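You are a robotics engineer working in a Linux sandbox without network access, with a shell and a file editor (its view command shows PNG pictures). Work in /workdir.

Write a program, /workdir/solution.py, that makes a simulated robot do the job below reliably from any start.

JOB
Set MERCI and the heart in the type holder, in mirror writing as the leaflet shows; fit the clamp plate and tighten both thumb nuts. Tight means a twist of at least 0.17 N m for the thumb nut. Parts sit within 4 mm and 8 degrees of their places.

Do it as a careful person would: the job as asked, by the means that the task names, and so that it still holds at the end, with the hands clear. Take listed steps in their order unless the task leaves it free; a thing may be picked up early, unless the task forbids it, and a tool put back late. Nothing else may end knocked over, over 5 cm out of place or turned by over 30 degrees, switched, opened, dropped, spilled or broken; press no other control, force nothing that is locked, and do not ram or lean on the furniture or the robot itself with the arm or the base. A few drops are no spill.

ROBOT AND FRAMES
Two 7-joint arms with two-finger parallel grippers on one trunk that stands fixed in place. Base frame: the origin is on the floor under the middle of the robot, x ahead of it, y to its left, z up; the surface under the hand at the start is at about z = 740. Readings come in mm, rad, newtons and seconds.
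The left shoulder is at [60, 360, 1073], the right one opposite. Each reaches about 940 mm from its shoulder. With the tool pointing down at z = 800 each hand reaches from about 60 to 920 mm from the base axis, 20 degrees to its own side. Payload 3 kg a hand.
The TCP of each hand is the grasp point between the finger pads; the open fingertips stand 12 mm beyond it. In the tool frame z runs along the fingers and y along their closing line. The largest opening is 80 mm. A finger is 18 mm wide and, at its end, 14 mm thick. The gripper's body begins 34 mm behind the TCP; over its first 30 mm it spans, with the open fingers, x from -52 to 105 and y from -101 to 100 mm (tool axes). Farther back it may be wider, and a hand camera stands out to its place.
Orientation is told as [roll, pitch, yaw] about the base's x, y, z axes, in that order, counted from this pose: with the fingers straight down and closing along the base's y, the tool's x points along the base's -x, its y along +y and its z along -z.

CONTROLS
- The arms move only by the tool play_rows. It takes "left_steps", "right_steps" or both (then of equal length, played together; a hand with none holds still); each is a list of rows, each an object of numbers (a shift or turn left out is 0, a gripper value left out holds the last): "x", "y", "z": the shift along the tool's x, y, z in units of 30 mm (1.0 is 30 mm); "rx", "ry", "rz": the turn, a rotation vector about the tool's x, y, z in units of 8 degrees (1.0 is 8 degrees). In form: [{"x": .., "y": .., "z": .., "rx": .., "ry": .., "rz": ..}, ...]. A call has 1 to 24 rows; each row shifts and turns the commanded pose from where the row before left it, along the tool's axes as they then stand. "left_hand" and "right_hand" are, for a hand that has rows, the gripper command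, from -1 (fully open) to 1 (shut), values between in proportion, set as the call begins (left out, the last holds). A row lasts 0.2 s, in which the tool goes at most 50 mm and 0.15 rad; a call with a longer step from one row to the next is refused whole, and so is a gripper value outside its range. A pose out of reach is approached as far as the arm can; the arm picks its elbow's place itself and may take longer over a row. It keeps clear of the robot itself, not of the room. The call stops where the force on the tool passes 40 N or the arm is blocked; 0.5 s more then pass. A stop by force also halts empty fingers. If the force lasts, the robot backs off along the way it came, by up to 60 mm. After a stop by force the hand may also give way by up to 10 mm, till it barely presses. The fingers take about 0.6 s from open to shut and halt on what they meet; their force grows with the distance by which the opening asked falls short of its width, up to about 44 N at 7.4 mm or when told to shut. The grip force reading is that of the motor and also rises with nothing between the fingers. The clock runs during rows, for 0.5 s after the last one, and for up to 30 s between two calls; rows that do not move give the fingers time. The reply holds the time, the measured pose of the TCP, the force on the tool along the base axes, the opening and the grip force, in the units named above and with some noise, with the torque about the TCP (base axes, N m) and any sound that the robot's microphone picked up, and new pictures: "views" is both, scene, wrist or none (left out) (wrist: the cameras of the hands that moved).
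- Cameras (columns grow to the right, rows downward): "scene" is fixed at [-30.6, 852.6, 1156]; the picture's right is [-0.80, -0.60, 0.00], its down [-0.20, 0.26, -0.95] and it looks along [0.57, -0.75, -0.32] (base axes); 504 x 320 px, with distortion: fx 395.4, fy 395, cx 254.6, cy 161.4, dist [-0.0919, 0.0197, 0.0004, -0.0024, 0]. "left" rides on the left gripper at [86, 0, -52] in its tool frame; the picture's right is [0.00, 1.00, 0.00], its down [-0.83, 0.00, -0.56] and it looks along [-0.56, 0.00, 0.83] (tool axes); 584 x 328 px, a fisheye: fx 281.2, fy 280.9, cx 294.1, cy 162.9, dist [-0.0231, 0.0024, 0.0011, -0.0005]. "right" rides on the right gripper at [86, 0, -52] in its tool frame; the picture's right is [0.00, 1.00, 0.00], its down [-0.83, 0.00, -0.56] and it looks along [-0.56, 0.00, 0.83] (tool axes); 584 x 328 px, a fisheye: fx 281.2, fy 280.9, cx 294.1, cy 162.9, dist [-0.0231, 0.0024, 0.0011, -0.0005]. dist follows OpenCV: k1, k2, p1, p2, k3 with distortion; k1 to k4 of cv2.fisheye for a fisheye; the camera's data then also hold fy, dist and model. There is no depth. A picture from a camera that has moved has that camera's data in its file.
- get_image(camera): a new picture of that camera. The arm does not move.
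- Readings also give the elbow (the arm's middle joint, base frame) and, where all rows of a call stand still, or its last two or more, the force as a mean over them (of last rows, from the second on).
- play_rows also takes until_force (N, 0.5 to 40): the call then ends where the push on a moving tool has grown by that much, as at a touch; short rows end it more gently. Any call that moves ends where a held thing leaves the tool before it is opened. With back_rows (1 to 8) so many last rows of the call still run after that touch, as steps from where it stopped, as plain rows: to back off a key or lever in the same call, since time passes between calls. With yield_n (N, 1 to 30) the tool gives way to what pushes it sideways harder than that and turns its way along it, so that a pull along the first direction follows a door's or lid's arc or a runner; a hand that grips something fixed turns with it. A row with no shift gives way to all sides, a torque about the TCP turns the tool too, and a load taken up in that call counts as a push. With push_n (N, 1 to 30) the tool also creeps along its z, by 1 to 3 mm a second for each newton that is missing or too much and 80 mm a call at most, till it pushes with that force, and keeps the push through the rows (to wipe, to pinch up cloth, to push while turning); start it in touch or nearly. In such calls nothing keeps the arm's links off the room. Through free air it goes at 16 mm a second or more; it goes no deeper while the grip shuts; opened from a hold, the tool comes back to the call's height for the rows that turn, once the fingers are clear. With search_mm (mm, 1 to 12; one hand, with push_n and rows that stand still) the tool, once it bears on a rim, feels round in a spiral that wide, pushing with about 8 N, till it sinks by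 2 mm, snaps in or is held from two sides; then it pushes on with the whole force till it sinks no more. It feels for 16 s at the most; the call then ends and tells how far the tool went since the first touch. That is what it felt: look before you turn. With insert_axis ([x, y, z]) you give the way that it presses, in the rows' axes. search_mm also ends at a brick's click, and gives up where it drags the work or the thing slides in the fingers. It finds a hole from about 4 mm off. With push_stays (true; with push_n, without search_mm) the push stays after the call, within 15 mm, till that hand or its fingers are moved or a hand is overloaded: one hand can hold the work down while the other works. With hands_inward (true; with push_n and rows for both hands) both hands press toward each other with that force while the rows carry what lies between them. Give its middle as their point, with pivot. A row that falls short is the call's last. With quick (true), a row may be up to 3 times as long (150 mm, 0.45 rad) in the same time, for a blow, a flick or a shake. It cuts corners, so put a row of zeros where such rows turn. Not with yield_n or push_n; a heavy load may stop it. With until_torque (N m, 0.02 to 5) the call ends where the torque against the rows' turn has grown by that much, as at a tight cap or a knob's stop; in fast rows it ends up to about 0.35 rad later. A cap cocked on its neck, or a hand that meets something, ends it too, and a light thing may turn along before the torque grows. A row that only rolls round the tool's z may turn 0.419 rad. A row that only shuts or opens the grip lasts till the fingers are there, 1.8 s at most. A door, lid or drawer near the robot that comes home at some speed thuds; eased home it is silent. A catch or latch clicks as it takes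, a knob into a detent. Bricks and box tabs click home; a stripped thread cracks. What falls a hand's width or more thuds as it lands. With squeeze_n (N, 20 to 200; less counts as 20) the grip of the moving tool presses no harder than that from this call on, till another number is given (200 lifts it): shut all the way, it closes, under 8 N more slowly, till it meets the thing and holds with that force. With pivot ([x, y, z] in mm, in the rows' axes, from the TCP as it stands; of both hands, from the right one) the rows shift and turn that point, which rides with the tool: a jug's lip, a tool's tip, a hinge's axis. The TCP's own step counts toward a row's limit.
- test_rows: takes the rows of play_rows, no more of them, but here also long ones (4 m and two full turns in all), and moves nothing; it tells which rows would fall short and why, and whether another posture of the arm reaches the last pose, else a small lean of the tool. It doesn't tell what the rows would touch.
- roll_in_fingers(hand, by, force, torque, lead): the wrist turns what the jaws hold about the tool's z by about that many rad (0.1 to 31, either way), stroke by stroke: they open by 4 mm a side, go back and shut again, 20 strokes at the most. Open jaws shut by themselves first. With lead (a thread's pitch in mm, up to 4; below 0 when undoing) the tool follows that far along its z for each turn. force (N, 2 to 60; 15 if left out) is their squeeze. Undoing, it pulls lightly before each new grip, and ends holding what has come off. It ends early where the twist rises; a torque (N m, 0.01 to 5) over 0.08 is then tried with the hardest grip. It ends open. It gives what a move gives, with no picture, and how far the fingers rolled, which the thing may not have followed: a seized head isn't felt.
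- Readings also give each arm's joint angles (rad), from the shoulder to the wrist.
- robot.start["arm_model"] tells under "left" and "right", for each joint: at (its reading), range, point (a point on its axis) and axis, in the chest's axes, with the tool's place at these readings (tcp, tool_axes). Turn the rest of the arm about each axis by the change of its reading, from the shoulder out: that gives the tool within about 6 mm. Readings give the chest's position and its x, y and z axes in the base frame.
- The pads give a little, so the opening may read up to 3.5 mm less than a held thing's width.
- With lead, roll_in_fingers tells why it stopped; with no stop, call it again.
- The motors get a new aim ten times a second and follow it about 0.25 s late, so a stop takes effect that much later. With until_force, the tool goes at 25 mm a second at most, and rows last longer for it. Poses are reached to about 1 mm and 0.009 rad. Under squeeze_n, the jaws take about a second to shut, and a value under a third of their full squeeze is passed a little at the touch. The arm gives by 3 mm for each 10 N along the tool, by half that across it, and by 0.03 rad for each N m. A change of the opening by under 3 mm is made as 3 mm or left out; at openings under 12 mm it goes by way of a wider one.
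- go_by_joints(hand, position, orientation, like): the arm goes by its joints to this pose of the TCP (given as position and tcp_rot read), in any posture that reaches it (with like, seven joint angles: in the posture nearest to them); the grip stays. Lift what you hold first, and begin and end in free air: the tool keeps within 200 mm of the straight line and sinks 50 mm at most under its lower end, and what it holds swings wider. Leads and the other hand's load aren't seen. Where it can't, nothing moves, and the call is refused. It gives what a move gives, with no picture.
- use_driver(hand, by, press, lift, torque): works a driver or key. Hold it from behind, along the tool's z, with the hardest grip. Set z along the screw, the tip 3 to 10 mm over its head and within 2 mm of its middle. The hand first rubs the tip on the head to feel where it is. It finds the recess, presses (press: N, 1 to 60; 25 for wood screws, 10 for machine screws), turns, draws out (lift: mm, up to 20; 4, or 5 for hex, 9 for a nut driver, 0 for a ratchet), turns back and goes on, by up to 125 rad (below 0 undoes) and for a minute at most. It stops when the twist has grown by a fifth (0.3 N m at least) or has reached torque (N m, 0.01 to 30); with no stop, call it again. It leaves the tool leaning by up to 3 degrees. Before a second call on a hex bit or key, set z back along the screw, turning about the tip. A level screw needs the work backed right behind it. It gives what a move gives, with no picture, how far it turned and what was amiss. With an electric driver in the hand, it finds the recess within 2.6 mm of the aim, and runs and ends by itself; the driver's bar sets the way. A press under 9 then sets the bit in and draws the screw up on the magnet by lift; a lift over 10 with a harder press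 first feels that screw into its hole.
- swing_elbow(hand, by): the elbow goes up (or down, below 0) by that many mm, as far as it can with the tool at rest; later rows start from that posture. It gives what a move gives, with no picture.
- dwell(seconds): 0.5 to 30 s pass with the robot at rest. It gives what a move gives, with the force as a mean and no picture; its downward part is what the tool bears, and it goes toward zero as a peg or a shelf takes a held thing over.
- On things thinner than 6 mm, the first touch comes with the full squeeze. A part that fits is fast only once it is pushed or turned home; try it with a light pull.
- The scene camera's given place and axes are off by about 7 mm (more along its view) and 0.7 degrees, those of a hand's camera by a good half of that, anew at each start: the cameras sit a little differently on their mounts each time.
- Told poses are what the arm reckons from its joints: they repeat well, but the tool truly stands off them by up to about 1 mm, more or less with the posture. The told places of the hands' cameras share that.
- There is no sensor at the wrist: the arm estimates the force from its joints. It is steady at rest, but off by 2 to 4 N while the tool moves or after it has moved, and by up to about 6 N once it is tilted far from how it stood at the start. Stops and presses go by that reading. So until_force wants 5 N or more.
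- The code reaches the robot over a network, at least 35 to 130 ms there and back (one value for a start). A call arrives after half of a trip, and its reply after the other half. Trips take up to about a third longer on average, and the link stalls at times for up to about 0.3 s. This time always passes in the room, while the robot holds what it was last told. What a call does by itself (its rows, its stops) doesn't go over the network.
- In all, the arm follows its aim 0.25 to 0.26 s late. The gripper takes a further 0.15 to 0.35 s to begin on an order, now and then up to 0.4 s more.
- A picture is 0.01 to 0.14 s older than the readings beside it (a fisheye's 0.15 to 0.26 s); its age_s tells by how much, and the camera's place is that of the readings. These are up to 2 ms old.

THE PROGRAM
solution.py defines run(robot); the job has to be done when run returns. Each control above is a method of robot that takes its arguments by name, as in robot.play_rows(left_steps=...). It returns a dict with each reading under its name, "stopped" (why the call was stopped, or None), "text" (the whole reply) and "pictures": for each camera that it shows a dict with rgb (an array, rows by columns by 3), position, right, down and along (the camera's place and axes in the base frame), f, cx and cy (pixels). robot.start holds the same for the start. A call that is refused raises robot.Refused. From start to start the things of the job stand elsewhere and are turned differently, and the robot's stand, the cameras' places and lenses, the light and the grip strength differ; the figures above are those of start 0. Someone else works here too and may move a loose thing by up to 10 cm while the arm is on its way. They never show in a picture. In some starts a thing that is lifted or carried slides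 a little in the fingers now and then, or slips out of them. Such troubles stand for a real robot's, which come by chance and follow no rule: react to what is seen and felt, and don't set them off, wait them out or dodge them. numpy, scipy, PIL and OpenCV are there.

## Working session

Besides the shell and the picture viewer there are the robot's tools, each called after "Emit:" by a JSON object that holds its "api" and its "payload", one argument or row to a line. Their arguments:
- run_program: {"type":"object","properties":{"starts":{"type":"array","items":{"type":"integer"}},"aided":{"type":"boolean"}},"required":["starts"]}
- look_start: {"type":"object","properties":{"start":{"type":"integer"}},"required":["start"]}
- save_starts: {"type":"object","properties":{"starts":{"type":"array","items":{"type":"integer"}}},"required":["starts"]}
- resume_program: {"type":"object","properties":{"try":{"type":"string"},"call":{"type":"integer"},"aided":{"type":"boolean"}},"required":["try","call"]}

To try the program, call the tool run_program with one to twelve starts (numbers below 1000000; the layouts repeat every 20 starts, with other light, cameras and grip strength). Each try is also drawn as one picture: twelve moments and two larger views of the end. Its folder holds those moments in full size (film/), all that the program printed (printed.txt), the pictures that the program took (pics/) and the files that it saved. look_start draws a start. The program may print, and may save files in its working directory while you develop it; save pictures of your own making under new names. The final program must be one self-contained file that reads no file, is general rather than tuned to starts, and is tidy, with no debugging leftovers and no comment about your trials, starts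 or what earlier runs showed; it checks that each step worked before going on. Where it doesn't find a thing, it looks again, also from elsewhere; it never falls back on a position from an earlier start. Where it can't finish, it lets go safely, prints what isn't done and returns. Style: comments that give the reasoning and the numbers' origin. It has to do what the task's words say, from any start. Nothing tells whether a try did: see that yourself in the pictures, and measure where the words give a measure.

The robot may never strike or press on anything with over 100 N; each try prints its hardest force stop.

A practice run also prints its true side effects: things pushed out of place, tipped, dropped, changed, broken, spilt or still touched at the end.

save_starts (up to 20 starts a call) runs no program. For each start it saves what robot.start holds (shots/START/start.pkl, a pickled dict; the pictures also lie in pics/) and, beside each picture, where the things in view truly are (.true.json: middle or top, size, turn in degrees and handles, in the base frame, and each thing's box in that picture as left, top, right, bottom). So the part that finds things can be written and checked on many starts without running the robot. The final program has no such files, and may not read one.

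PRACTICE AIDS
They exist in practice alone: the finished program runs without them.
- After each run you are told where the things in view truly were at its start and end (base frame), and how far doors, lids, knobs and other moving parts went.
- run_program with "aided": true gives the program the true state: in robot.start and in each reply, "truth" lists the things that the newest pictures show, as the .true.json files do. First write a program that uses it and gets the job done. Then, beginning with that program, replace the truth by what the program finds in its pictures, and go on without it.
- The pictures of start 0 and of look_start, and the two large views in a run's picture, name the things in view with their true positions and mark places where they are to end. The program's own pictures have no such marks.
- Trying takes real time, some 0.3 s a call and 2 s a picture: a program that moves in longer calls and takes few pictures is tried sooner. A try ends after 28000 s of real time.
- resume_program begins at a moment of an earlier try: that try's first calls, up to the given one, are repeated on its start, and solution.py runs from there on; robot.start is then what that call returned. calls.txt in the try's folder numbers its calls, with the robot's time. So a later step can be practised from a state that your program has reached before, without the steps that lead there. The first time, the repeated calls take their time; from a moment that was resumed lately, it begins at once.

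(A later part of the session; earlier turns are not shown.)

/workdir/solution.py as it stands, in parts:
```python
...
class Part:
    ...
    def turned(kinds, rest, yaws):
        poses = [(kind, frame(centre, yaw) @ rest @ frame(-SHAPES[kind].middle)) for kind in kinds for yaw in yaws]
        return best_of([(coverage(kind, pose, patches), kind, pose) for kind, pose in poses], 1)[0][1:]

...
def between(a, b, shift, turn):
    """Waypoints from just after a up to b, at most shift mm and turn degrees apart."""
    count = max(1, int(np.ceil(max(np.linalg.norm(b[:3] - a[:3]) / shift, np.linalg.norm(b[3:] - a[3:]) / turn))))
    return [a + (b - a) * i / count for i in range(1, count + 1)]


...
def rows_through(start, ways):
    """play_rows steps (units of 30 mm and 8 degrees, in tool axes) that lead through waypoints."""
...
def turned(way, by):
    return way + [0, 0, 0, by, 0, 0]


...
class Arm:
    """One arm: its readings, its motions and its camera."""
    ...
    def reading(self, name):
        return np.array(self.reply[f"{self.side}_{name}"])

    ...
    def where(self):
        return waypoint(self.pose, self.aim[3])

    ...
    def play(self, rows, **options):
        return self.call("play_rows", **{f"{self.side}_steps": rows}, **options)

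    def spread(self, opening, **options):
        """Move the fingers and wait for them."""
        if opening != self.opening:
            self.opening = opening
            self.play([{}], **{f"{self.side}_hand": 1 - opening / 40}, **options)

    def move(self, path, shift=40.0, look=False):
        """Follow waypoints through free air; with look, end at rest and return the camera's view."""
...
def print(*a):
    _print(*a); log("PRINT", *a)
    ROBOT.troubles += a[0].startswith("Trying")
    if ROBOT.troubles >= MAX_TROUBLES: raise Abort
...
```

```bash
cd /workdir; cat > src/ex4.py <<'EOF'
np.set_printoptions(suppress=True,linewidth=200,precision=2)
def run(robot):
    s=robot.start
    s.setdefault('pictures',{})
    s['pictures']['left']=robot.get_image(camera='left')['pictures']['left']
    A=Arm(robot,'left'); mid=A.aim.copy(); print(mid, A.gap)
    def nut(): return [(t['centre'][:2],t['yaw']) for t in robot.get_image(camera='left')['truth'] if t['name'] in('type holder',) or ('nut' in t['name'] and t['centre'][2]>760)]
    def tail(): return [l for l in A.reply['text'].split('\n') if not l.startswith(('left_','right_','t:','chest'))]
    A.opening=None
    for shut in (0,1):
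      for step in (2,5):
        for thr in (0.1,0.15,0.2,0.25,0.3,0.4):
            out=[]
            for rep in range(2):
                A.spread(33); A.move([turned(mid,20-20*rep)])
                if shut: A.spread(0)
                a=A.where[3]; f=A.reading('finger_force')
                st=A.play(rows_through(A.aim,between(A.aim,turned(A.aim,-20),5,step)),until_torque=thr)
                out.append((bool(st),round(float(A.where[3]-a),1),float(A.reading('moment')[2]))); A.aim=np.r_[mid[:3],A.where[3],0,0]
            print(shut,step,thr,out,f)
      print(nut())
    for o in [dict(by=0.6,torque=0.26,lead=1),dict(by=1.05,torque=0.26,lead=1),dict(by=0.6,torque=0.26,lead=1,force=30),dict(by=1.05,torque=0.26,lead=1,force=30),dict(by=0.3,torque=0.22,force=30),dict(by=0.6,torque=0.22)]:
        A.spread(33); A.move([turned(mid,30)]); t=A.reply['t']
        A.reply=robot.roll_in_fingers(hand='left',**o); A.aim=A.where; A.opening=None
        print(o,round(A.reply['t']-t,1),A.where-mid,tail())
    print(nut())
EOF
cat src/[0-9]*.py | grep -v -E '^\s*(log|keep)\(' | cat - src/ex4.py > solution.py
```

```text
(no output)
```

Emit:
{"api": "resume_program", "payload": {
  "try": "018_start4",
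  "call": 460,
  "aided": true
}}

```text
start 4: the program crashed; ended at 1132 s after 35 calls; force stops 0; side effects: none; picture: runs/019_start4/film.png
truly, at the start (base frame, mm): type holder middle [463.0, 32.0, 757.0], turned -92.0 degrees; heart stamp middle [563.0, 159.0, 754.0], turned -125.0 degrees; letter i stamp middle [338.0, 53.0, 754.0], turned -115.0 degrees; letter c stamp middle [325.0, 255.0, 754.0], turned 89.0 degrees; letter r stamp middle [319.0, 191.0, 754.0], turned 171.0 degrees; letter e stamp middle [340.0, 10.0, 754.0], turned 136.0 degrees; letter m stamp middle [357.0, 431.0, 754.0], turned -18.0 degrees; clamp plate middle [386.0, -218.0, 756.0], turned -92.0 degrees; thumb nut middle [301.0, -133.0, 751.0], turned -47.0 degrees; thumb nut middle [495.0, -158.0, 746.0], turned -166.0 degrees; letter a stamp middle [424.0, 311.0, 760.0], turned -90.0 degrees; letter l stamp middle [486.0, 259.0, 760.0], turned -90.0 degrees; type board middle [455.0, 285.0, 743.0], turned -90.0 degrees; small flower middle [434.0, 627.0, 758.0], turned -22.0 degrees; small flower middle [368.0, 593.0, 758.0], turned -56.0 degrees; small peg board middle [400.0, 660.0, 750.0], turned -90.0 degrees
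truly, at the end (base frame, mm): type holder middle [460.0, 23.0, 757.0], turned -96.0 degrees; heart stamp middle [414.0, 64.0, 766.0], turned -96.0 degrees; letter i stamp middle [412.0, 48.0, 766.0], turned -96.0 degrees; letter c stamp middle [410.0, 35.0, 766.0], turned -96.0 degrees; letter r stamp middle [409.0, 20.0, 766.0], turned -97.0 degrees; letter e stamp middle [407.0, 7.0, 766.0], turned -97.0 degrees; letter m stamp middle [406.0, -9.0, 766.0], turned -96.0 degrees; clamp plate middle [410.0, 27.0, 762.0], turned -96.0 degrees; thumb nut middle [402.0, -39.0, 770.0], turned 89.0 degrees; clamp rest middle [356.0, -217.0, 747.0], turned -92.0 degrees; end knob middle [428.0, -587.0, 755.0], turned -90.0 degrees; small bead middle [428.0, -533.0, 754.0], turned -90.0 degrees; new bead middle [428.0, -641.0, 757.0], turned -90.0 degrees; cracked bead middle [482.0, -587.0, 757.0], turned -90.0 degrees; small bead middle [428.0, -479.0, 754.0], turned -90.0 degrees; small bead middle [482.0, -533.0, 754.0], turned -90.0 degrees
[402.   -40.2  779.7  -96.09  -0.17  -0.17] 32.6
0 2 0.1 [(False, -20.1, -0.12), (True, -17.8, -0.04)] 0.0
0 2 0.15 [(True, -17.7, 0.08), (False, -20.1, -0.11)] 0.1
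0 2 0.2 [(False, -20.3, 0.07), (False, -19.9, -0.03)] 0.1
0 2 0.25 [(False, -20.0, -0.18), (False, -20.1, 0.03)] 0.1
0 2 0.3 [(False, -20.2, 0.02), (False, -19.9, 0.01)] 0.1
0 2 0.4 [(False, -20.3, 0.0), (False, -20.1, 0.06)] 0.0
0 5 0.1 [(False, -20.2, 0.0), (False, -20.0, -0.17)] 0.0
0 5 0.15 [(False, -20.6, 0.0), (False, -20.2, -0.02)] 0.0
Traceback (most recent call last):
  File "solution.py", line 1802, in run
    A.spread(33); A.move([turned(mid,20-20*rep)])
                  ~~~~~~^^^^^^^^^^^^^^^^^^^^^^^^^
  File "solution.py", line 974, in move
    raise Trouble(f"the {self.side} arm did not get where it was sent ({stopped})")
<run_path>.Trouble: the left arm did not get where it was sent (None)
```

```bash
cd /workdir; python3 - <<'EOF'
s=open('src/ex4.py').read()
s=s.replace("A.aim=np.r_[mid[:3],A.where[3],0,0]","A.aim=A.where if st else turned(A.aim,-20)").replace("for shut in (0,1):","for shut in (1,0):").replace("for rep in range(2):","for rep in range(2 if shut else 2*(thr<0.3)):")
open('src/ex4.py','w').write(s)
EOF
cat src/[0-9]*.py | grep -v -E '^\s*(log|keep)\(' | cat - src/ex4.py > solution.py; for s in 9 10; do grep -v -E ' (holder|last look|grip|STEP) ' runs/018_start$s/log.txt | cut -c1-150 | grep -v -E 'press .* (29.00|7.50) -?[01]\.' ; done
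```

```text
  30    40 in place M 0.00 0.43 [0.8 -2.9 0.0 0.0 -0.0 -3.3]
  34    52 plate 0.97 [525.4 -137.6 753.6] 0.52
  40    62 examine [616.0 193.0 750.0] heart True 0.88 0.91 [614.1 191.0 753.8] 0.33 0.00
  49    81 examine [535.0 283.0 750.0] C True 0.75 0.78 [532.0 283.9 759.8] -146.74 0.00
  57   100 examine [376.0 271.0 750.0] I True 0.78 0.68 [375.0 266.2 753.8] -175.58 0.00
  67   122 examine [535.0 316.0 750.0] L False 0.65 0.26 [532.9 315.0 757.1] 92.37 98.05
  71   130 examine [532.0 -95.0 750.0] L False 0.30 0.40 [523.7 -115.8 767.8] 170.65 70.35
  77   141 examine [469.0 367.0 750.0] A True 0.89 0.79 [466.9 365.8 759.8] -87.46 0.00
  81   146 examine [454.0 415.0 750.0] E True 0.81 0.81 [455.2 414.2 759.8] -75.48 0.00
  85   156 examine [379.0 400.0 750.0] R True 0.80 0.73 [379.4 395.6 753.8] -147.03 0.00
  89   165 examine [622.0 -167.0 750.0] nut True 0.93 0.92 [622.8 -168.5 745.5] 18.23 0.00
  93   173 examine [598.0 415.0 750.0] M True 0.86 0.81 [596.8 412.2 753.8] -74.32 0.00
  97   181 examine [406.0 -278.0 750.0] nut True 0.93 0.95 [405.8 -282.5 745.5] 7.37 0.00
  97   181 plan M True left [596.5 413.1 770.5 -74.3 -0.0 0.0] [450.7 111.0 782.5 -176.4 0.0 0.0] [-1.0 0.0 30.5]
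 105   195 hold M 0.96 [-1.0 -0.1 -0.0 0.0 -0.0 -0.0] 17.40
 107   199 hold M 0.91 [1.1 0.1 0.0 -0.0 0.0 -0.0] 17.40
 108   200 hold M 0.89 [0.4 0.0 0.0 -0.0 0.0 -0.0] 17.40
 116   213 in place M 0.00 0.84 [-0.2 -0.2 0.0 0.0 0.0 -0.0]
 116   213 plan E True left [454.0 418.6 770.5 -75.5 -0.0 0.0] [468.8 112.3 776.5 -175.8 0.0 0.0] [-4.5 0.0 24.5]
 123   224 hold E 0.79 [-0.6 -0.1 -0.0 0.0 0.0 -0.0] 17.40
 125   227 hold E 0.69 [0.1 0.1 -0.0 -0.0 -0.0 0.0] 17.40
 126   229 hold E 0.67 [0.0 0.0 -0.0 -0.0 -0.0 0.0] 17.40
 134   242 in place E 0.00 0.96 [1.0 -0.1 -0.0 0.0 0.0 0.8]
 134   242 plan R True left [384.0 398.6 766.0 -147.0 -10.0 0.0] [483.1 112.8 778.0 -175.8 -10.0 0.0] [-5.5 0.0 26.0]
 141   252 hold R 0.96 [-0.3 -0.1 0.0 0.0 -0.0 -0.0] 17.40
 143   255 hold R 0.96 [-0.1 -0.0 0.0 0.0 -0.0 -0.0] 17.40
 144   257 hold R 0.96 [-0.0 0.0 0.0 0.0 -0.0 -0.0] 17.40
 152   270 in place R 0.00 0.81 [-0.0 -0.1 -0.0 0.0 -0.0 -0.0]
 152   270 PRINT Trying to set the stamp C: no hand can take the C.
 184   317 in place M 0.00 0.89 [-0.8 0.1 0.0 -0.0 0.0 0.8]
 184   317 in place E 0.00 0.89 [-1.4 0.4 0.0 0.0 -0.0 -0.8]
 184   317 in place R 0.00 0.86 [-1.6 -0.0 0.0 -0.0 0.0 0.8]
 184   317 in place C 0.00 0.17 [-5.3 1.7 -0.0 0.0 -0.0 -42.6]
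 194   337 examine [535.0 316.0 750.0] L False 0.58 0.86 [529.7 312.4 760.8] -88.70 11.58
 202   352 examine [532.0 -95.0 750.0] heart True 0.66 0.66 [521.3 -110.7 757.1] 151.94 80.81
 202   352 PRINT Trying to set the stamp C: no hand can take the C.
 233   397 in place M 0.00 0.93 [-0.4 0.0 -0.0 -0.0 0.0 0.8]
 233   397 in place E 0.00 0.91 [-1.0 0.3 0.0 0.0 0.0 -0.0]
 233   397 in place R 0.00 0.90 [-1.2 -0.1 0.0 0.0 0.0 0.0]
 233   397 in place C 0.00 0.14 [-5.9 1.3 -0.0 0.0 -0.0 -40.9]
 243   418 examine [532.0 316.0 750.0] L True 0.61 0.85 [530.1 312.6 760.5] -88.29 10.98
 251   434 examine [532.0 -98.0 750.0] heart False 0.58 0.00 [528.4 -128.6 742.6] 179.55 98.05
 259   446 examine [529.0 -179.0 750.0] heart False 0.60 0.00 [518.9 -169.8 745.6] -3.27 98.05
 259   446 plan C False left [532.0 283.9 775.5 -56.7 -0.0 0.0] [382.0 10.0 769.5 -60.0 0.0 0.0] [0.0 0.0 29.5]
 267   460 hold C 0.95 [-0.7 -0.2 -0.0 0.0 0.0 -0.0] 14.80
 269   463 hold C 0.95 [-0.1 -0.0 -0.0 0.0 0.0 -0.0] 14.80
 277   475 examine [382.0 10.0 753.8] C True 0.87 0.87 [380.8 11.7 753.8] -147.85 0.00
 277   475 plan C True left [383.4 13.3 768.5 -147.9 -0.0 0.0] [495.9 113.8 780.5 -176.3 0.0 0.0] [-3.0 0.0 28.5]
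 285   486 hold C 0.93 [-0.5 -0.0 0.0 0.0 -0.0 -0.0] 17.40
 287   488 hold C 0.90 [0.1 -0.0 0.0 0.0 -0.0 -0.0] 17.40
 288   490 hold C 0.90 [-0.0 0.0 -0.0 -0.0 -0.0 0.0] 17.40
 296   502 in place C 0.00 0.93 [-0.4 0.2 0.0 0.0 0.0 0.8]
 296   502 plan I True right [379.9 266.6 764.5 4.4 -0.0 -0.0] [509.9 114.9 776.5 4.2 0.0 -0.0] [-5.0 0.0 24.5]
 306   522 hold I 0.97 [-0.1 -0.0 -0.0 -0.0 0.0 0.0] 17.40
 308   524 hold I 0.89 [-0.0 0.0 -0.0 0.0 0.0 0.0] 17.40
 309   526 hold I 0.90 [0.2 0.0 -0.0 0.0 0.0 0.0] 17.40
 317   539 in place I 0.00 0.98 [-3.0 -0.1 -0.0 -0.0 0.0 0.8]
 317   539 plan heart True left [614.1 191.0 770.5 0.3 -0.0 0.0] [516.6 115.6 782.5 -176.1 0.0 0.0] [0.0 0.0 30.5]
 326   554 hold heart 0.99 [-0.5 -0.1 -0.0 0.0 0.0 0.0] 17.40
 328   559 hold heart 0.97 [0.1 -0.0 0.0 0.0 0.0 -0.0] 17.40
 329   560 hold heart 0.81 [-0.0 0.0 -0.0 0.0 0.0 -0.0] 17.40
 333   567 press heart 7.50 6.41 [-0.0 0.3 6.4] [1.8 -0.6 0.2]
 334   571    stopped: play_rows stopped in row 3 (left hand): it sank and bears again, or is held from two sides; the commanded pose is now the measu
 334   571 search stopped in row 3 (left hand): it sank and bears again, or is held from two sides; the commanded pose is now the measured one ['chest
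 337   574 in place heart 0.00 0.97 [0.0 0.2 -0.0 0.0 0.0 0.0]
 337   574 plan plate True left [525.4 -137.5 767.0 -92.6 0.0 -0.0] [480.6 112.6 772.5 -175.8 0.0 0.0] [0.0 0.0 13.0]
 345   587 hold plate 0.69 [0.2 0.0 -0.1 -0.0 0.1 0.1] 39.50
 347   589    stopped: play_rows stopped in row 9 (left hand): the held thing left the tool; the commanded pose is now the measured one
 347   589 PRINT Trying to fit the clamp plate: the left arm did not get where it was sent (stopped in row 9 (left hand): the held thing left the tool
 347   589 real time 479.83 in calls 399.18
  30    41 in place M 0.00 0.28 [2.1 5.3 -0.0 0.0 -0.0 -12.3]
  34    54 plate 0.92 [413.1 -130.9 754.5] 0.36
  42    66 examine [394.0 208.0 750.0] I True 0.79 0.69 [394.6 211.9 753.8] -43.54 0.00
  46    73 examine [517.0 217.0 750.0] C True 0.83 0.74 [516.8 221.0 753.8] -32.65 0.00
  47    73    test: right right hand would fall short: row 1, 2 (row 1: the arm would meet the other arm; short by 26.0 mm and 0.087 rad; no clear pos
  48    73    test: right right hand would fall short: row 2, 3 (row 2: the arm would meet the other arm; short by 24.0 mm and 0.087 rad; no clear pos
  49    73    test: right right hand would fall short: row 2, 3 (row 2: the arm would meet the other arm; short by 20.0 mm and 0.14 rad; no clear post
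  50    73    test: right right hand would fall short: row 2, 3 (row 2: the arm would meet the other arm; short by 26.0 mm and 0.052 rad; no clear pos
  51    73    test: right right hand would fall short: row 3, 4 (row 3: the arm would meet the other arm; short by 34.0 mm and 0.0 rad; no clear postu
  52    73    test: right right hand would fall short: row 3, 4 (row 3: the arm would meet the other arm; short by 39.0 mm and 0.0 rad; no clear postu
  53    73    test: right right hand would fall short: row 2, 3 (row 2: the arm would meet the other arm; short by 36.0 mm and 0.157 rad; no clear pos
  54    73    test: right right hand would fall short: row 2, 3 (row 2: the arm would meet the other arm; short by 36.0 mm and 0.157 rad; no clear pos
  55    73    test: right right hand would fall short: row 2, 3 (row 2: the arm would meet the other arm; short by 28.0 mm and 0.244 rad; no clear pos
  56    73    test: right right hand would fall short: row 2, 3 (row 2: the arm would meet the other arm; short by 40.0 mm and 0.122 rad; no clear pos
  57    73    test: right right hand would fall short: row 4, 5 (row 4: the arm would meet the other arm; short by 44.0 mm and 0.0 rad; no clear postu
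  58    73    test: right right hand would fall short: row 4, 5 (row 4: the arm would meet the other arm; short by 44.0 mm and 0.0 rad; no clear postu
  62    81 examine [286.0 259.0 750.0] M True 0.81 0.73 [281.9 258.3 753.8] 47.45 0.00
  70    97 examine [439.0 307.0 750.0] L True 0.64 0.85 [435.6 307.7 760.3] -90.01 6.55
  74   107 examine [493.0 304.0 750.0] E True 0.84 0.84 [493.6 306.9 753.8] 79.09 0.00
  83   129 examine [373.0 361.0 750.0] A True 0.77 0.83 [373.4 359.8 761.0] -89.91 6.75
  87   137 examine [508.0 -80.0 750.0] nut True 0.92 0.91 [510.6 -80.1 745.5] 40.52 0.00
  88   137    test: right right hand would fall short: row 2, 3 (row 2: the arm would meet the other arm; short by 103.0 mm and 0.14 rad; no clear pos
  89   137    test: right right hand would fall short: row 2, 3 (row 2: the arm would meet the other arm; short by 131.0 mm and 0.279 rad; no clear po
  90   137    test: right right hand would fall short: row 3, 4 (row 3: the arm would meet the other arm; short by 68.0 mm and 0.122 rad; no clear pos
  91   137    test: right right hand would fall short: row 3, 4 (row 3: the arm would meet the other arm; short by 157.0 mm and 0.0 rad; no clear post
  92   137    test: right right hand would fall short: row 3, 4 (row 3: the arm would meet the other arm; short by 68.0 mm and 0.122 rad; no clear pos
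  93   137    test: right right hand would fall short: row 3, 4 (row 3: the arm would meet the other arm; short by 57.0 mm and 0.244 rad; no clear pos
  94   137    test: right right hand would fall short: row 2, 3 (row 2: the arm would meet the other arm; short by 31.0 mm and 0.07 rad; no clear post
  95   137    test: right right hand would fall short: row 3, 4 (row 3: the arm would meet the other arm; short by 41.0 mm and 0.105 rad; no clear pos
  96   137    test: right right hand would fall short: row 3, 4 (row 3: the arm would meet the other arm; short by 41.0 mm and 0.105 rad; no clear pos
  97   137    test: right right hand would fall short: row 3, 4 (row 3: the arm would meet the other arm; short by 31.0 mm and 0.192 rad; no clear pos
  98   137    test: right right hand would fall short: row 3, 4 (row 3: the arm would meet the other arm; short by 43.0 mm and 0.07 rad; no clear post
  99   137    test: right right hand would fall short: row 2, 3 (row 2: the arm would meet the other arm; short by 52.0 mm and 0.105 rad; no clear pos
 104   150 examine [301.0 355.0 750.0] R True 0.87 0.75 [301.6 355.4 753.8] 82.95 0.00
 110   162 examine [565.0 394.0 750.0] heart True 0.89 0.86 [564.6 392.6 753.8] 70.66 0.00
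 114   170 examine [250.0 -230.0 750.0] nut True 0.92 0.94 [253.7 -229.3 745.5] 20.18 0.00
 114   170 plan M True right [281.2 257.6 770.5 47.5 0.0 -0.0] [377.4 122.9 782.5 198.5 0.0 0.0] [-1.0 0.0 30.5]
 124   188 hold M 0.70 [0.0 -0.1 0.0 0.0 0.0 0.0] 17.50
 126   193 hold M 0.78 [-1.7 0.0 -0.0 0.0 -0.0 -0.0] 17.50
 127   194 hold M 0.80 [0.1 0.0 -0.0 -0.0 0.0 0.0] 17.50
 135   207 in place M 0.00 0.87 [-0.4 0.5 0.0 0.0 0.0 0.0]
 135   207 plan E True left [492.8 302.5 764.5 -100.9 -0.0 0.0] [395.6 128.4 776.5 18.5 -0.0 -0.0] [-4.5 0.0 24.5]
 146   226 hold E 0.90 [-0.3 -0.0 -0.1 -0.0 0.0 0.0] 17.50
 148   231 hold E 0.88 [0.1 0.0 -0.1 -0.0 0.0 0.0] 17.50
 149   232 hold E 0.90 [0.1 -0.0 -0.1 -0.0 0.0 0.0] 17.50
 157   245 in place E 0.00 0.92 [-1.5 0.2 -0.0 -0.0 -0.0 -0.8]
 157   245 plan R True right [301.1 351.9 766.5 83.0 -0.0 0.0] [405.6 131.6 778.5 198.5 -0.0 0.0] [-3.5 0.0 26.5]
 160   249    test: right right hand would fall short: row 3 (row 3: the arm would meet the other arm; short by 11.0 mm and 0.017 rad; another posture
 161   249    test: right right hand would fall short: row 4 (row 4: the arm would meet the other arm; short by 12.0 mm and 0.017 rad; another posture
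 162   249    test: right right hand would fall short: row 3 (row 3: the arm would meet the other arm; short by 16.0 mm and 0.017 rad; another posture
 163   249    test: right right hand would fall short: row 3 (row 3: the arm would meet the other arm; short by 10.0 mm and 0.017 rad; another posture
 164   249    test: right right hand would fall short: row 3 (row 3: the arm would meet the other arm; short by 8.0 mm and 0.017 rad; another posture 
 165   249    test: right right hand would fall short: row 3 (row 3: the arm would meet the other arm; short by 16.0 mm and 0.017 rad; another posture
 165   249 plan R True right [301.1 351.9 766.5 263.0 0.0 -0.0] [405.6 131.6 778.5 18.5 0.0 -0.0] [-3.5 0.0 26.5]
 173   266 hold R 0.96 [-0.2 0.1 -0.1 0.0 0.0 -0.0] 17.80
 176   274 hold R 0.92 [0.0 -0.1 -0.1 0.0 0.0 0.0] 17.80
 177   275 hold R 0.92 [0.1 -0.0 -0.1 0.0 0.0 0.0] 17.80
 185   289 in place R 0.00 0.95 [-2.4 -0.1 0.0 0.0 -0.0 -0.0]
 185   289 plan C True right [514.3 222.6 768.5 147.3 0.0 0.0] [417.1 135.3 780.5 18.6 0.0 -0.0] [-3.0 0.0 28.5]
 192   301 hold C 0.98 [-1.3 0.1 -0.1 -0.0 0.0 0.0] 17.50
 194   305 hold C 0.95 [-0.0 -0.0 -0.0 -0.0 0.0 0.0] 17.50
 195   306 hold C 0.91 [0.1 0.0 -0.0 -0.0 0.0 0.0] 17.50
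 203   319 in place C 0.00 0.97 [-2.9 -0.1 0.0 -0.0 -0.0 -2.5]
 203   319 plan I True right [398.2 208.5 764.5 136.5 0.0 -0.0] [430.9 139.9 776.5 198.5 -0.0 0.0] [-5.0 0.0 24.5]
 210   331 hold I 0.94 [-1.1 -0.1 -0.0 0.0 0.0 -0.0] 17.50
 212   334 hold I 1.00 [0.1 0.0 -0.0 0.0 0.0 -0.0] 17.50
 213   335 hold I 1.00 [0.0 -0.0 -0.0 0.0 0.0 -0.0] 17.50
 221   348 in place I 0.00 0.96 [0.3 -0.5 0.0 -0.0 0.0 2.5]
 221   348 plan heart True left [564.6 392.6 770.5 -109.3 -0.0 -0.0] [436.5 141.5 782.5 18.5 -0.0 -0.0] [0.0 0.0 30.5]
 231   366 hold heart 0.96 [-0.5 -0.1 0.0 0.0 0.0 -0.0] 17.50
 233   370 hold heart 0.91 [0.1 0.0 -0.0 -0.0 0.0 -0.0] 17.50
 234   372 hold heart 0.92 [0.0 0.0 -0.0 0.0 0.0 0.0] 17.50
 240   382 in place heart 0.00 0.96 [0.3 -0.7 0.0 0.0 0.0 0.8]
 240   382 plan plate True left [413.0 -131.4 768.5 -94.1 -10.0 -0.0] [402.3 130.8 774.0 -161.8 -10.0 0.0] [0.5 0.0 14.5]
 248   395 hold plate 0.80 [0.0 -0.1 -0.3 -0.0 -0.2 0.3] 39.60
 250   398 hold plate 0.59 [0.1 0.0 -0.1 -0.0 -0.0 -0.0] 39.60
 251   400 hold plate 0.72 [-0.1 -0.0 -0.1 -0.0 -0.1 0.0] 39.60
 253   402 press plate 21.50 -0.17 [0.8 -0.7 17.3] [-1.7 -0.2 -0.6]
 255   404 press plate 15.50 16.13 [0.1 0.1 16.1] [-0.7 -0.7 2.0]
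 256   409    stopped: play_rows stopped in row 3 (left hand): it sank and bears again, or is held from two sides; the commanded pose is now the measu
 256   409 search stopped in row 3 (left hand): it sank and bears again, or is held from two sides; the commanded pose is now the measured one ['chest
 257   411 press plate 15.50 1.03 [-1.1 0.1 1.0] [-0.3 -1.0 2.0]
 259   413 in place plate 0.93 0.00 [0.0 0.0 0.0 0.0 0.0 -0.0]
 259   413 plan nut True left [253.7 -229.3 753.5 -159.8 0.0 0.0] [333.7 108.5 784.5 -162.1 0.0 0.0] [0.0 0.0 13.5]
 261   415    test: left_ left hand would fall short: row 1, 2, 3, 4, 5 (row 1: joint 1, 2 at its end (1 is at the shoulder); short by 130.0 mm and 0.
 262   415    test: left_ left hand would fall short: row 2, 3, 4, 5, 6 (row 2: joint 1, 2 at its end (1 is at the shoulder); short by 130.0 mm and 0.
 263   415    test: left_ left hand would fall short: row 1, 2, 3, 4, 5, 6 (row 1: joint 1, 2 at its end (1 is at the shoulder); short by 66.0 mm and 
 264   415    test: left_ left hand would fall short: row 2, 3, 4, 5, 6 (row 2: joint 1, 2 at its end (1 is at the shoulder); short by 135.0 mm and 0.
 265   415    test: left_ left hand would fall short: row 2, 3, 4, 5, 6 (row 2: joint 1, 2 at its end (1 is at the shoulder); short by 129.0 mm and 0.
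 266   415    test: left_ left hand would fall short: row 1, 2, 3, 4, 5, 6 (row 1: joint 1, 2 at its end (1 is at the shoulder); short by 56.0 mm and 
 266   415 plan nut True left [253.7 -229.3 753.5 -144.8 0.0 0.0] [333.7 108.5 784.5 -142.1 -0.0 0.0] [0.0 0.0 13.5]
 267   415    test: left_ left hand would fall short: row 1, 2, 3, 4, 5 (row 1: joint 1, 2 at its end (1 is at the shoulder); short by 130.0 mm and 0.
 268   415    test: left_ left hand would fall short: row 2, 3, 4, 5, 6 (row 2: joint 1, 2 at its end (1 is at the shoulder); short by 129.0 mm and 0.
 269   415    test: left_ left hand would fall short: row 1, 2, 3, 4, 5, 6 (row 1: joint 1, 2 at its end (1 is at the shoulder); short by 65.0 mm and 
 270   415    test: left_ left hand would fall short: row 2, 3, 4, 5, 6 (row 2: joint 1, 2 at its end (1 is at the shoulder); short by 133.0 mm and 0.
 271   415    test: left_ left hand would fall short: row 2, 3, 4, 5, 6 (row 2: joint 1, 2 at its end (1 is at the shoulder); short by 128.0 mm and 0.
 272   415    test: left_ left hand would fall short: row 1, 2, 3, 4, 5, 6 (row 1: joint 1, 2 at its end (1 is at the shoulder); short by 54.0 mm and 
 272   415 plan nut True left [253.7 -229.3 753.5 -174.8 0.0 0.0] [333.7 108.5 784.5 -162.1 0.0 0.0] [0.0 0.0 13.5]
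 273   415    test: left_ left hand would fall short: row 1, 2, 3, 4, 5 (row 1: joint 1, 2 at its end (1 is at the shoulder); short by 131.0 mm and 0.
 274   415    test: left_ left hand would fall short: row 2, 3, 4, 5, 6 (row 2: joint 1, 2 at its end (1 is at the shoulder); short by 131.0 mm and 0.
 275   415    test: left_ left hand would fall short: row 1, 2, 3, 4, 5, 6 (row 1: joint 1, 2 at its end (1 is at the shoulder); short by 68.0 mm and 
 276   415    test: left_ left hand would fall short: row 2, 3, 4, 5, 6 (row 2: joint 1, 2 at its end (1 is at the shoulder); short by 135.0 mm and 0.
 277   415    test: left_ left hand would fall short: row 2, 3, 4, 5, 6 (row 2: joint 1, 2 at its end (1 is at the shoulder); short by 130.0 mm and 0.
 278   415    test: left_ left hand would fall short: row 1, 2, 3, 4, 5, 6 (row 1: joint 1, 2 at its end (1 is at the shoulder); short by 58.0 mm and 
 278   415 plan nut True left [253.7 -229.3 753.5 -189.8 0.0 0.0] [333.7 108.5 784.5 -182.1 0.0 0.0] [0.0 0.0 13.5]
 279   415    test: left_ left hand would fall short: row 1, 2, 3, 4, 5 (row 1: joint 1, 2 at its end (1 is at the shoulder); short by 132.0 mm and 0.
 280   415    test: left_ left hand would fall short: row 2, 3, 4, 5, 6 (row 2: joint 1, 2 at its end (1 is at the shoulder); short by 133.0 mm and 0.
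 281   415    test: left_ left hand would fall short: row 1, 2, 3, 4, 5, 6 (row 1: joint 1, 2 at its end (1 is at the shoulder); short by 69.0 mm and 
 282   415    test: left_ left hand would fall short: row 2, 3, 4, 5, 6 (row 2: joint 1, 2 at its end (1 is at the shoulder); short by 137.0 mm and 0.
 283   415    test: left_ left hand would fall short: row 2, 3, 4, 5, 6 (row 2: joint 1, 2 at its end (1 is at the shoulder); short by 131.0 mm and 0.
 284   415    test: left_ left hand would fall short: row 1, 2, 3, 4, 5, 6 (row 1: joint 1, 2 at its end (1 is at the shoulder); short by 58.0 mm and 
 284   415 plan nut True right [510.6 -80.1 753.5 25.5 0.0 -0.0] [333.7 108.5 784.5 17.9 -0.0 -0.0] [0.0 0.0 13.5]
 294   438 hold nut 0.88 [-1.0 -0.1 -0.0 0.0 0.0 0.0] 24.10
 296   441 hold nut 0.84 [0.1 0.0 -0.0 -0.0 0.0 -0.0] 24.10
 297   442 hold nut 0.86 [-0.0 -0.0 -0.0 -0.0 0.0 0.0] 24.10
 299   445 press nut 4.00 3.79 [-0.1 -0.1 3.8] [-1.1 -0.7 0.4]
 300   462 search None ['the right tool went since the first touch: [4.7, -2.7, -5.1]', 'chest position: [0.1, 0.0, 1073.0]', 'chest axes: [[1.0, 0.0,
 301   463 press nut 4.00 -1.21 [3.6 -4.0 -1.2] [1.7 6.4 4.7]
 303   466 in place nut 1 0.58 0.00 [0.2 0.1 7.7 0.0 0.0 -0.0]
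 303   466 PRINT Trying to put thumb nut 1 on its stud: the nut does not sit right.
 385   570 real time 496.01 in calls 442.12
```

Emit:
{"api": "resume_program", "payload": {
  "try": "018_start4",
  "call": 460,
  "aided": true
}}

```text
start 4: the program ran to its end; ended at 1341 s after 150 calls; force stops 0; side effects: none; picture: runs/020_start4/film.png
truly, at the start (base frame, mm): type holder middle [463.0, 32.0, 757.0], turned -92.0 degrees; heart stamp middle [563.0, 159.0, 754.0], turned -125.0 degrees; letter i stamp middle [338.0, 53.0, 754.0], turned -115.0 degrees; letter c stamp middle [325.0, 255.0, 754.0], turned 89.0 degrees; letter r stamp middle [319.0, 191.0, 754.0], turned 171.0 degrees; letter e stamp middle [340.0, 10.0, 754.0], turned 136.0 degrees; letter m stamp middle [357.0, 431.0, 754.0], turned -18.0 degrees; clamp plate middle [386.0, -218.0, 756.0], turned -92.0 degrees; thumb nut middle [301.0, -133.0, 751.0], turned -47.0 degrees; thumb nut middle [495.0, -158.0, 746.0], turned -166.0 degrees; letter a stamp middle [424.0, 311.0, 760.0], turned -90.0 degrees; letter l stamp middle [486.0, 259.0, 760.0], turned -90.0 degrees; type board middle [455.0, 285.0, 743.0], turned -90.0 degrees; small flower middle [434.0, 627.0, 758.0], turned -22.0 degrees; small flower middle [368.0, 593.0, 758.0], turned -56.0 degrees; small peg board middle [400.0, 660.0, 750.0], turned -90.0 degrees
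truly, at the end (base frame, mm): type holder middle [460.0, 23.0, 757.0], turned -96.0 degrees; heart stamp middle [414.0, 64.0, 766.0], turned -97.0 degrees; letter i stamp middle [412.0, 48.0, 766.0], turned -97.0 degrees; letter c stamp middle [411.0, 35.0, 766.0], turned -97.0 degrees; letter r stamp middle [409.0, 20.0, 766.0], turned -97.0 degrees; letter e stamp middle [408.0, 7.0, 766.0], turned -97.0 degrees; letter m stamp middle [406.0, -9.0, 766.0], turned -97.0 degrees; clamp plate middle [410.0, 27.0, 762.0], turned -96.0 degrees; thumb nut middle [417.0, 96.0, 776.0], turned -110.0 degrees; thumb nut middle [402.0, -39.0, 770.0], turned 73.0 degrees; clamp rest middle [356.0, -217.0, 747.0], turned -92.0 degrees; end knob middle [428.0, -587.0, 755.0], turned -90.0 degrees; small bead middle [428.0, -533.0, 754.0], turned -90.0 degrees; new bead middle [428.0, -641.0, 757.0], turned -90.0 degrees; cracked bead middle [482.0, -587.0, 757.0], turned -90.0 degrees; small bead middle [428.0, -479.0, 754.0], turned -90.0 degrees
[402.   -40.2  779.7  -96.09  -0.17  -0.17] 32.6
1 2 0.1 [(True, -0.3, -0.16), (True, 0.1, 0.04)] 29.3
1 2 0.15 [(True, -1.1, -0.24), (True, -0.2, 0.02)] 29.3
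1 2 0.2 [(True, -18.6, -0.18), (True, -0.3, -0.04)] 28.5
1 2 0.25 [(True, -6.3, -0.08), (True, -1.4, -0.1)] 28.8
1 2 0.3 [(False, -19.8, 0.03), (True, -2.8, -0.08)] 28.7
1 2 0.4 [(False, -19.8, -0.03), (True, -8.2, 0.08)] 29.4
1 5 0.1 [(True, -0.3, 0.11), (True, -2.8, -0.07)] 28.6
1 5 0.15 [(True, -0.4, -0.04), (True, -4.1, -0.07)] 28.9
1 5 0.2 [(True, -0.6, -0.07), (True, -5.1, 0.0)] 28.5
1 5 0.25 [(False, -20.3, 0.01), (True, -5.5, -0.02)] 28.9
1 5 0.3 [(False, -19.9, 0.12), (True, -8.2, -0.23)] 28.8
1 5 0.4 [(False, -20.0, 0.05), (False, -19.8, 0.16)] 29.1
[([460.0, 23.0], -96.0), ([403.0, -39.0], 76.0)]
0 2 0.1 [(True, -13.4, 0.01), (False, -19.7, -0.02)] 0.0
0 2 0.15 [(False, -20.3, 0.03), (False, -19.9, 0.03)] 0.0
0 2 0.2 [(False, -19.8, -0.2), (True, -16.4, 0.06)] 0.1
0 2 0.25 [(False, -20.5, 0.0), (False, -20.2, 0.0)] 0.1
0 2 0.3 [] 0.1
0 2 0.4 [] 0.1
0 5 0.1 [(False, -20.4, -0.15), (True, -16.1, 0.01)] 0.1
0 5 0.15 [(False, -20.4, -0.11), (False, -20.1, 0.03)] 0.0
0 5 0.2 [(False, -20.1, -0.07), (False, -20.1, -0.02)] 0.1
0 5 0.25 [(False, -20.3, -0.14), (False, -19.8, -0.03)] 0.0
0 5 0.3 [] 0.0
0 5 0.4 [] 0.0
[([460.0, 23.0], -96.0), ([403.0, -39.0], 76.0)]
{'by': 0.6, 'torque': 0.26, 'lead': 1} 13.8 [-0.6   0.2   0.2  -9.11  0.    0.17] ['fingers rolled: 0.593', 'strokes: 2']
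{'by': 1.05, 'torque': 0.26, 'lead': 1} 15.7 [ -0.5    0.4    0.4  -35.52  -0.23   0.29] ['fingers rolled: 1.047', 'strokes: 3']
{'by': 0.6, 'torque': 0.26, 'lead': 1, 'force': 30} 12.0 [ 0.8   0.    0.4  24.98 -0.11  0.06] ['fingers rolled: 0.035', 'strokes: 2', 'stopped: the twist at the wrist rose to the torque asked for']
{'by': 1.05, 'torque': 0.26, 'lead': 1, 'force': 30} 12.0 [-0.6   1.5   0.4  24.18 -0.11  0.29] ['fingers rolled: 0.035', 'strokes: 2', 'stopped: the twist at the wrist rose to the torque asked for']
{'by': 0.3, 'torque': 0.22, 'force': 30} 12.0 [-0.1   0.1   0.2  24.81  0.4   0.17] ['fingers rolled: 0.035', 'strokes: 2', 'stopped: the twist at the wrist rose to the torque asked for']
{'by': 0.6, 'torque': 0.22} 12.0 [-0.1   0.    0.4  22.98  0.17  0.17] ['fingers rolled: 0.035', 'strokes: 2', 'stopped: the twist at the wrist rose to the torque asked for']
[([460.0, 23.0], -96.0), ([417.0, 96.0], -110.0), ([402.0, -39.0], 73.0)]
```

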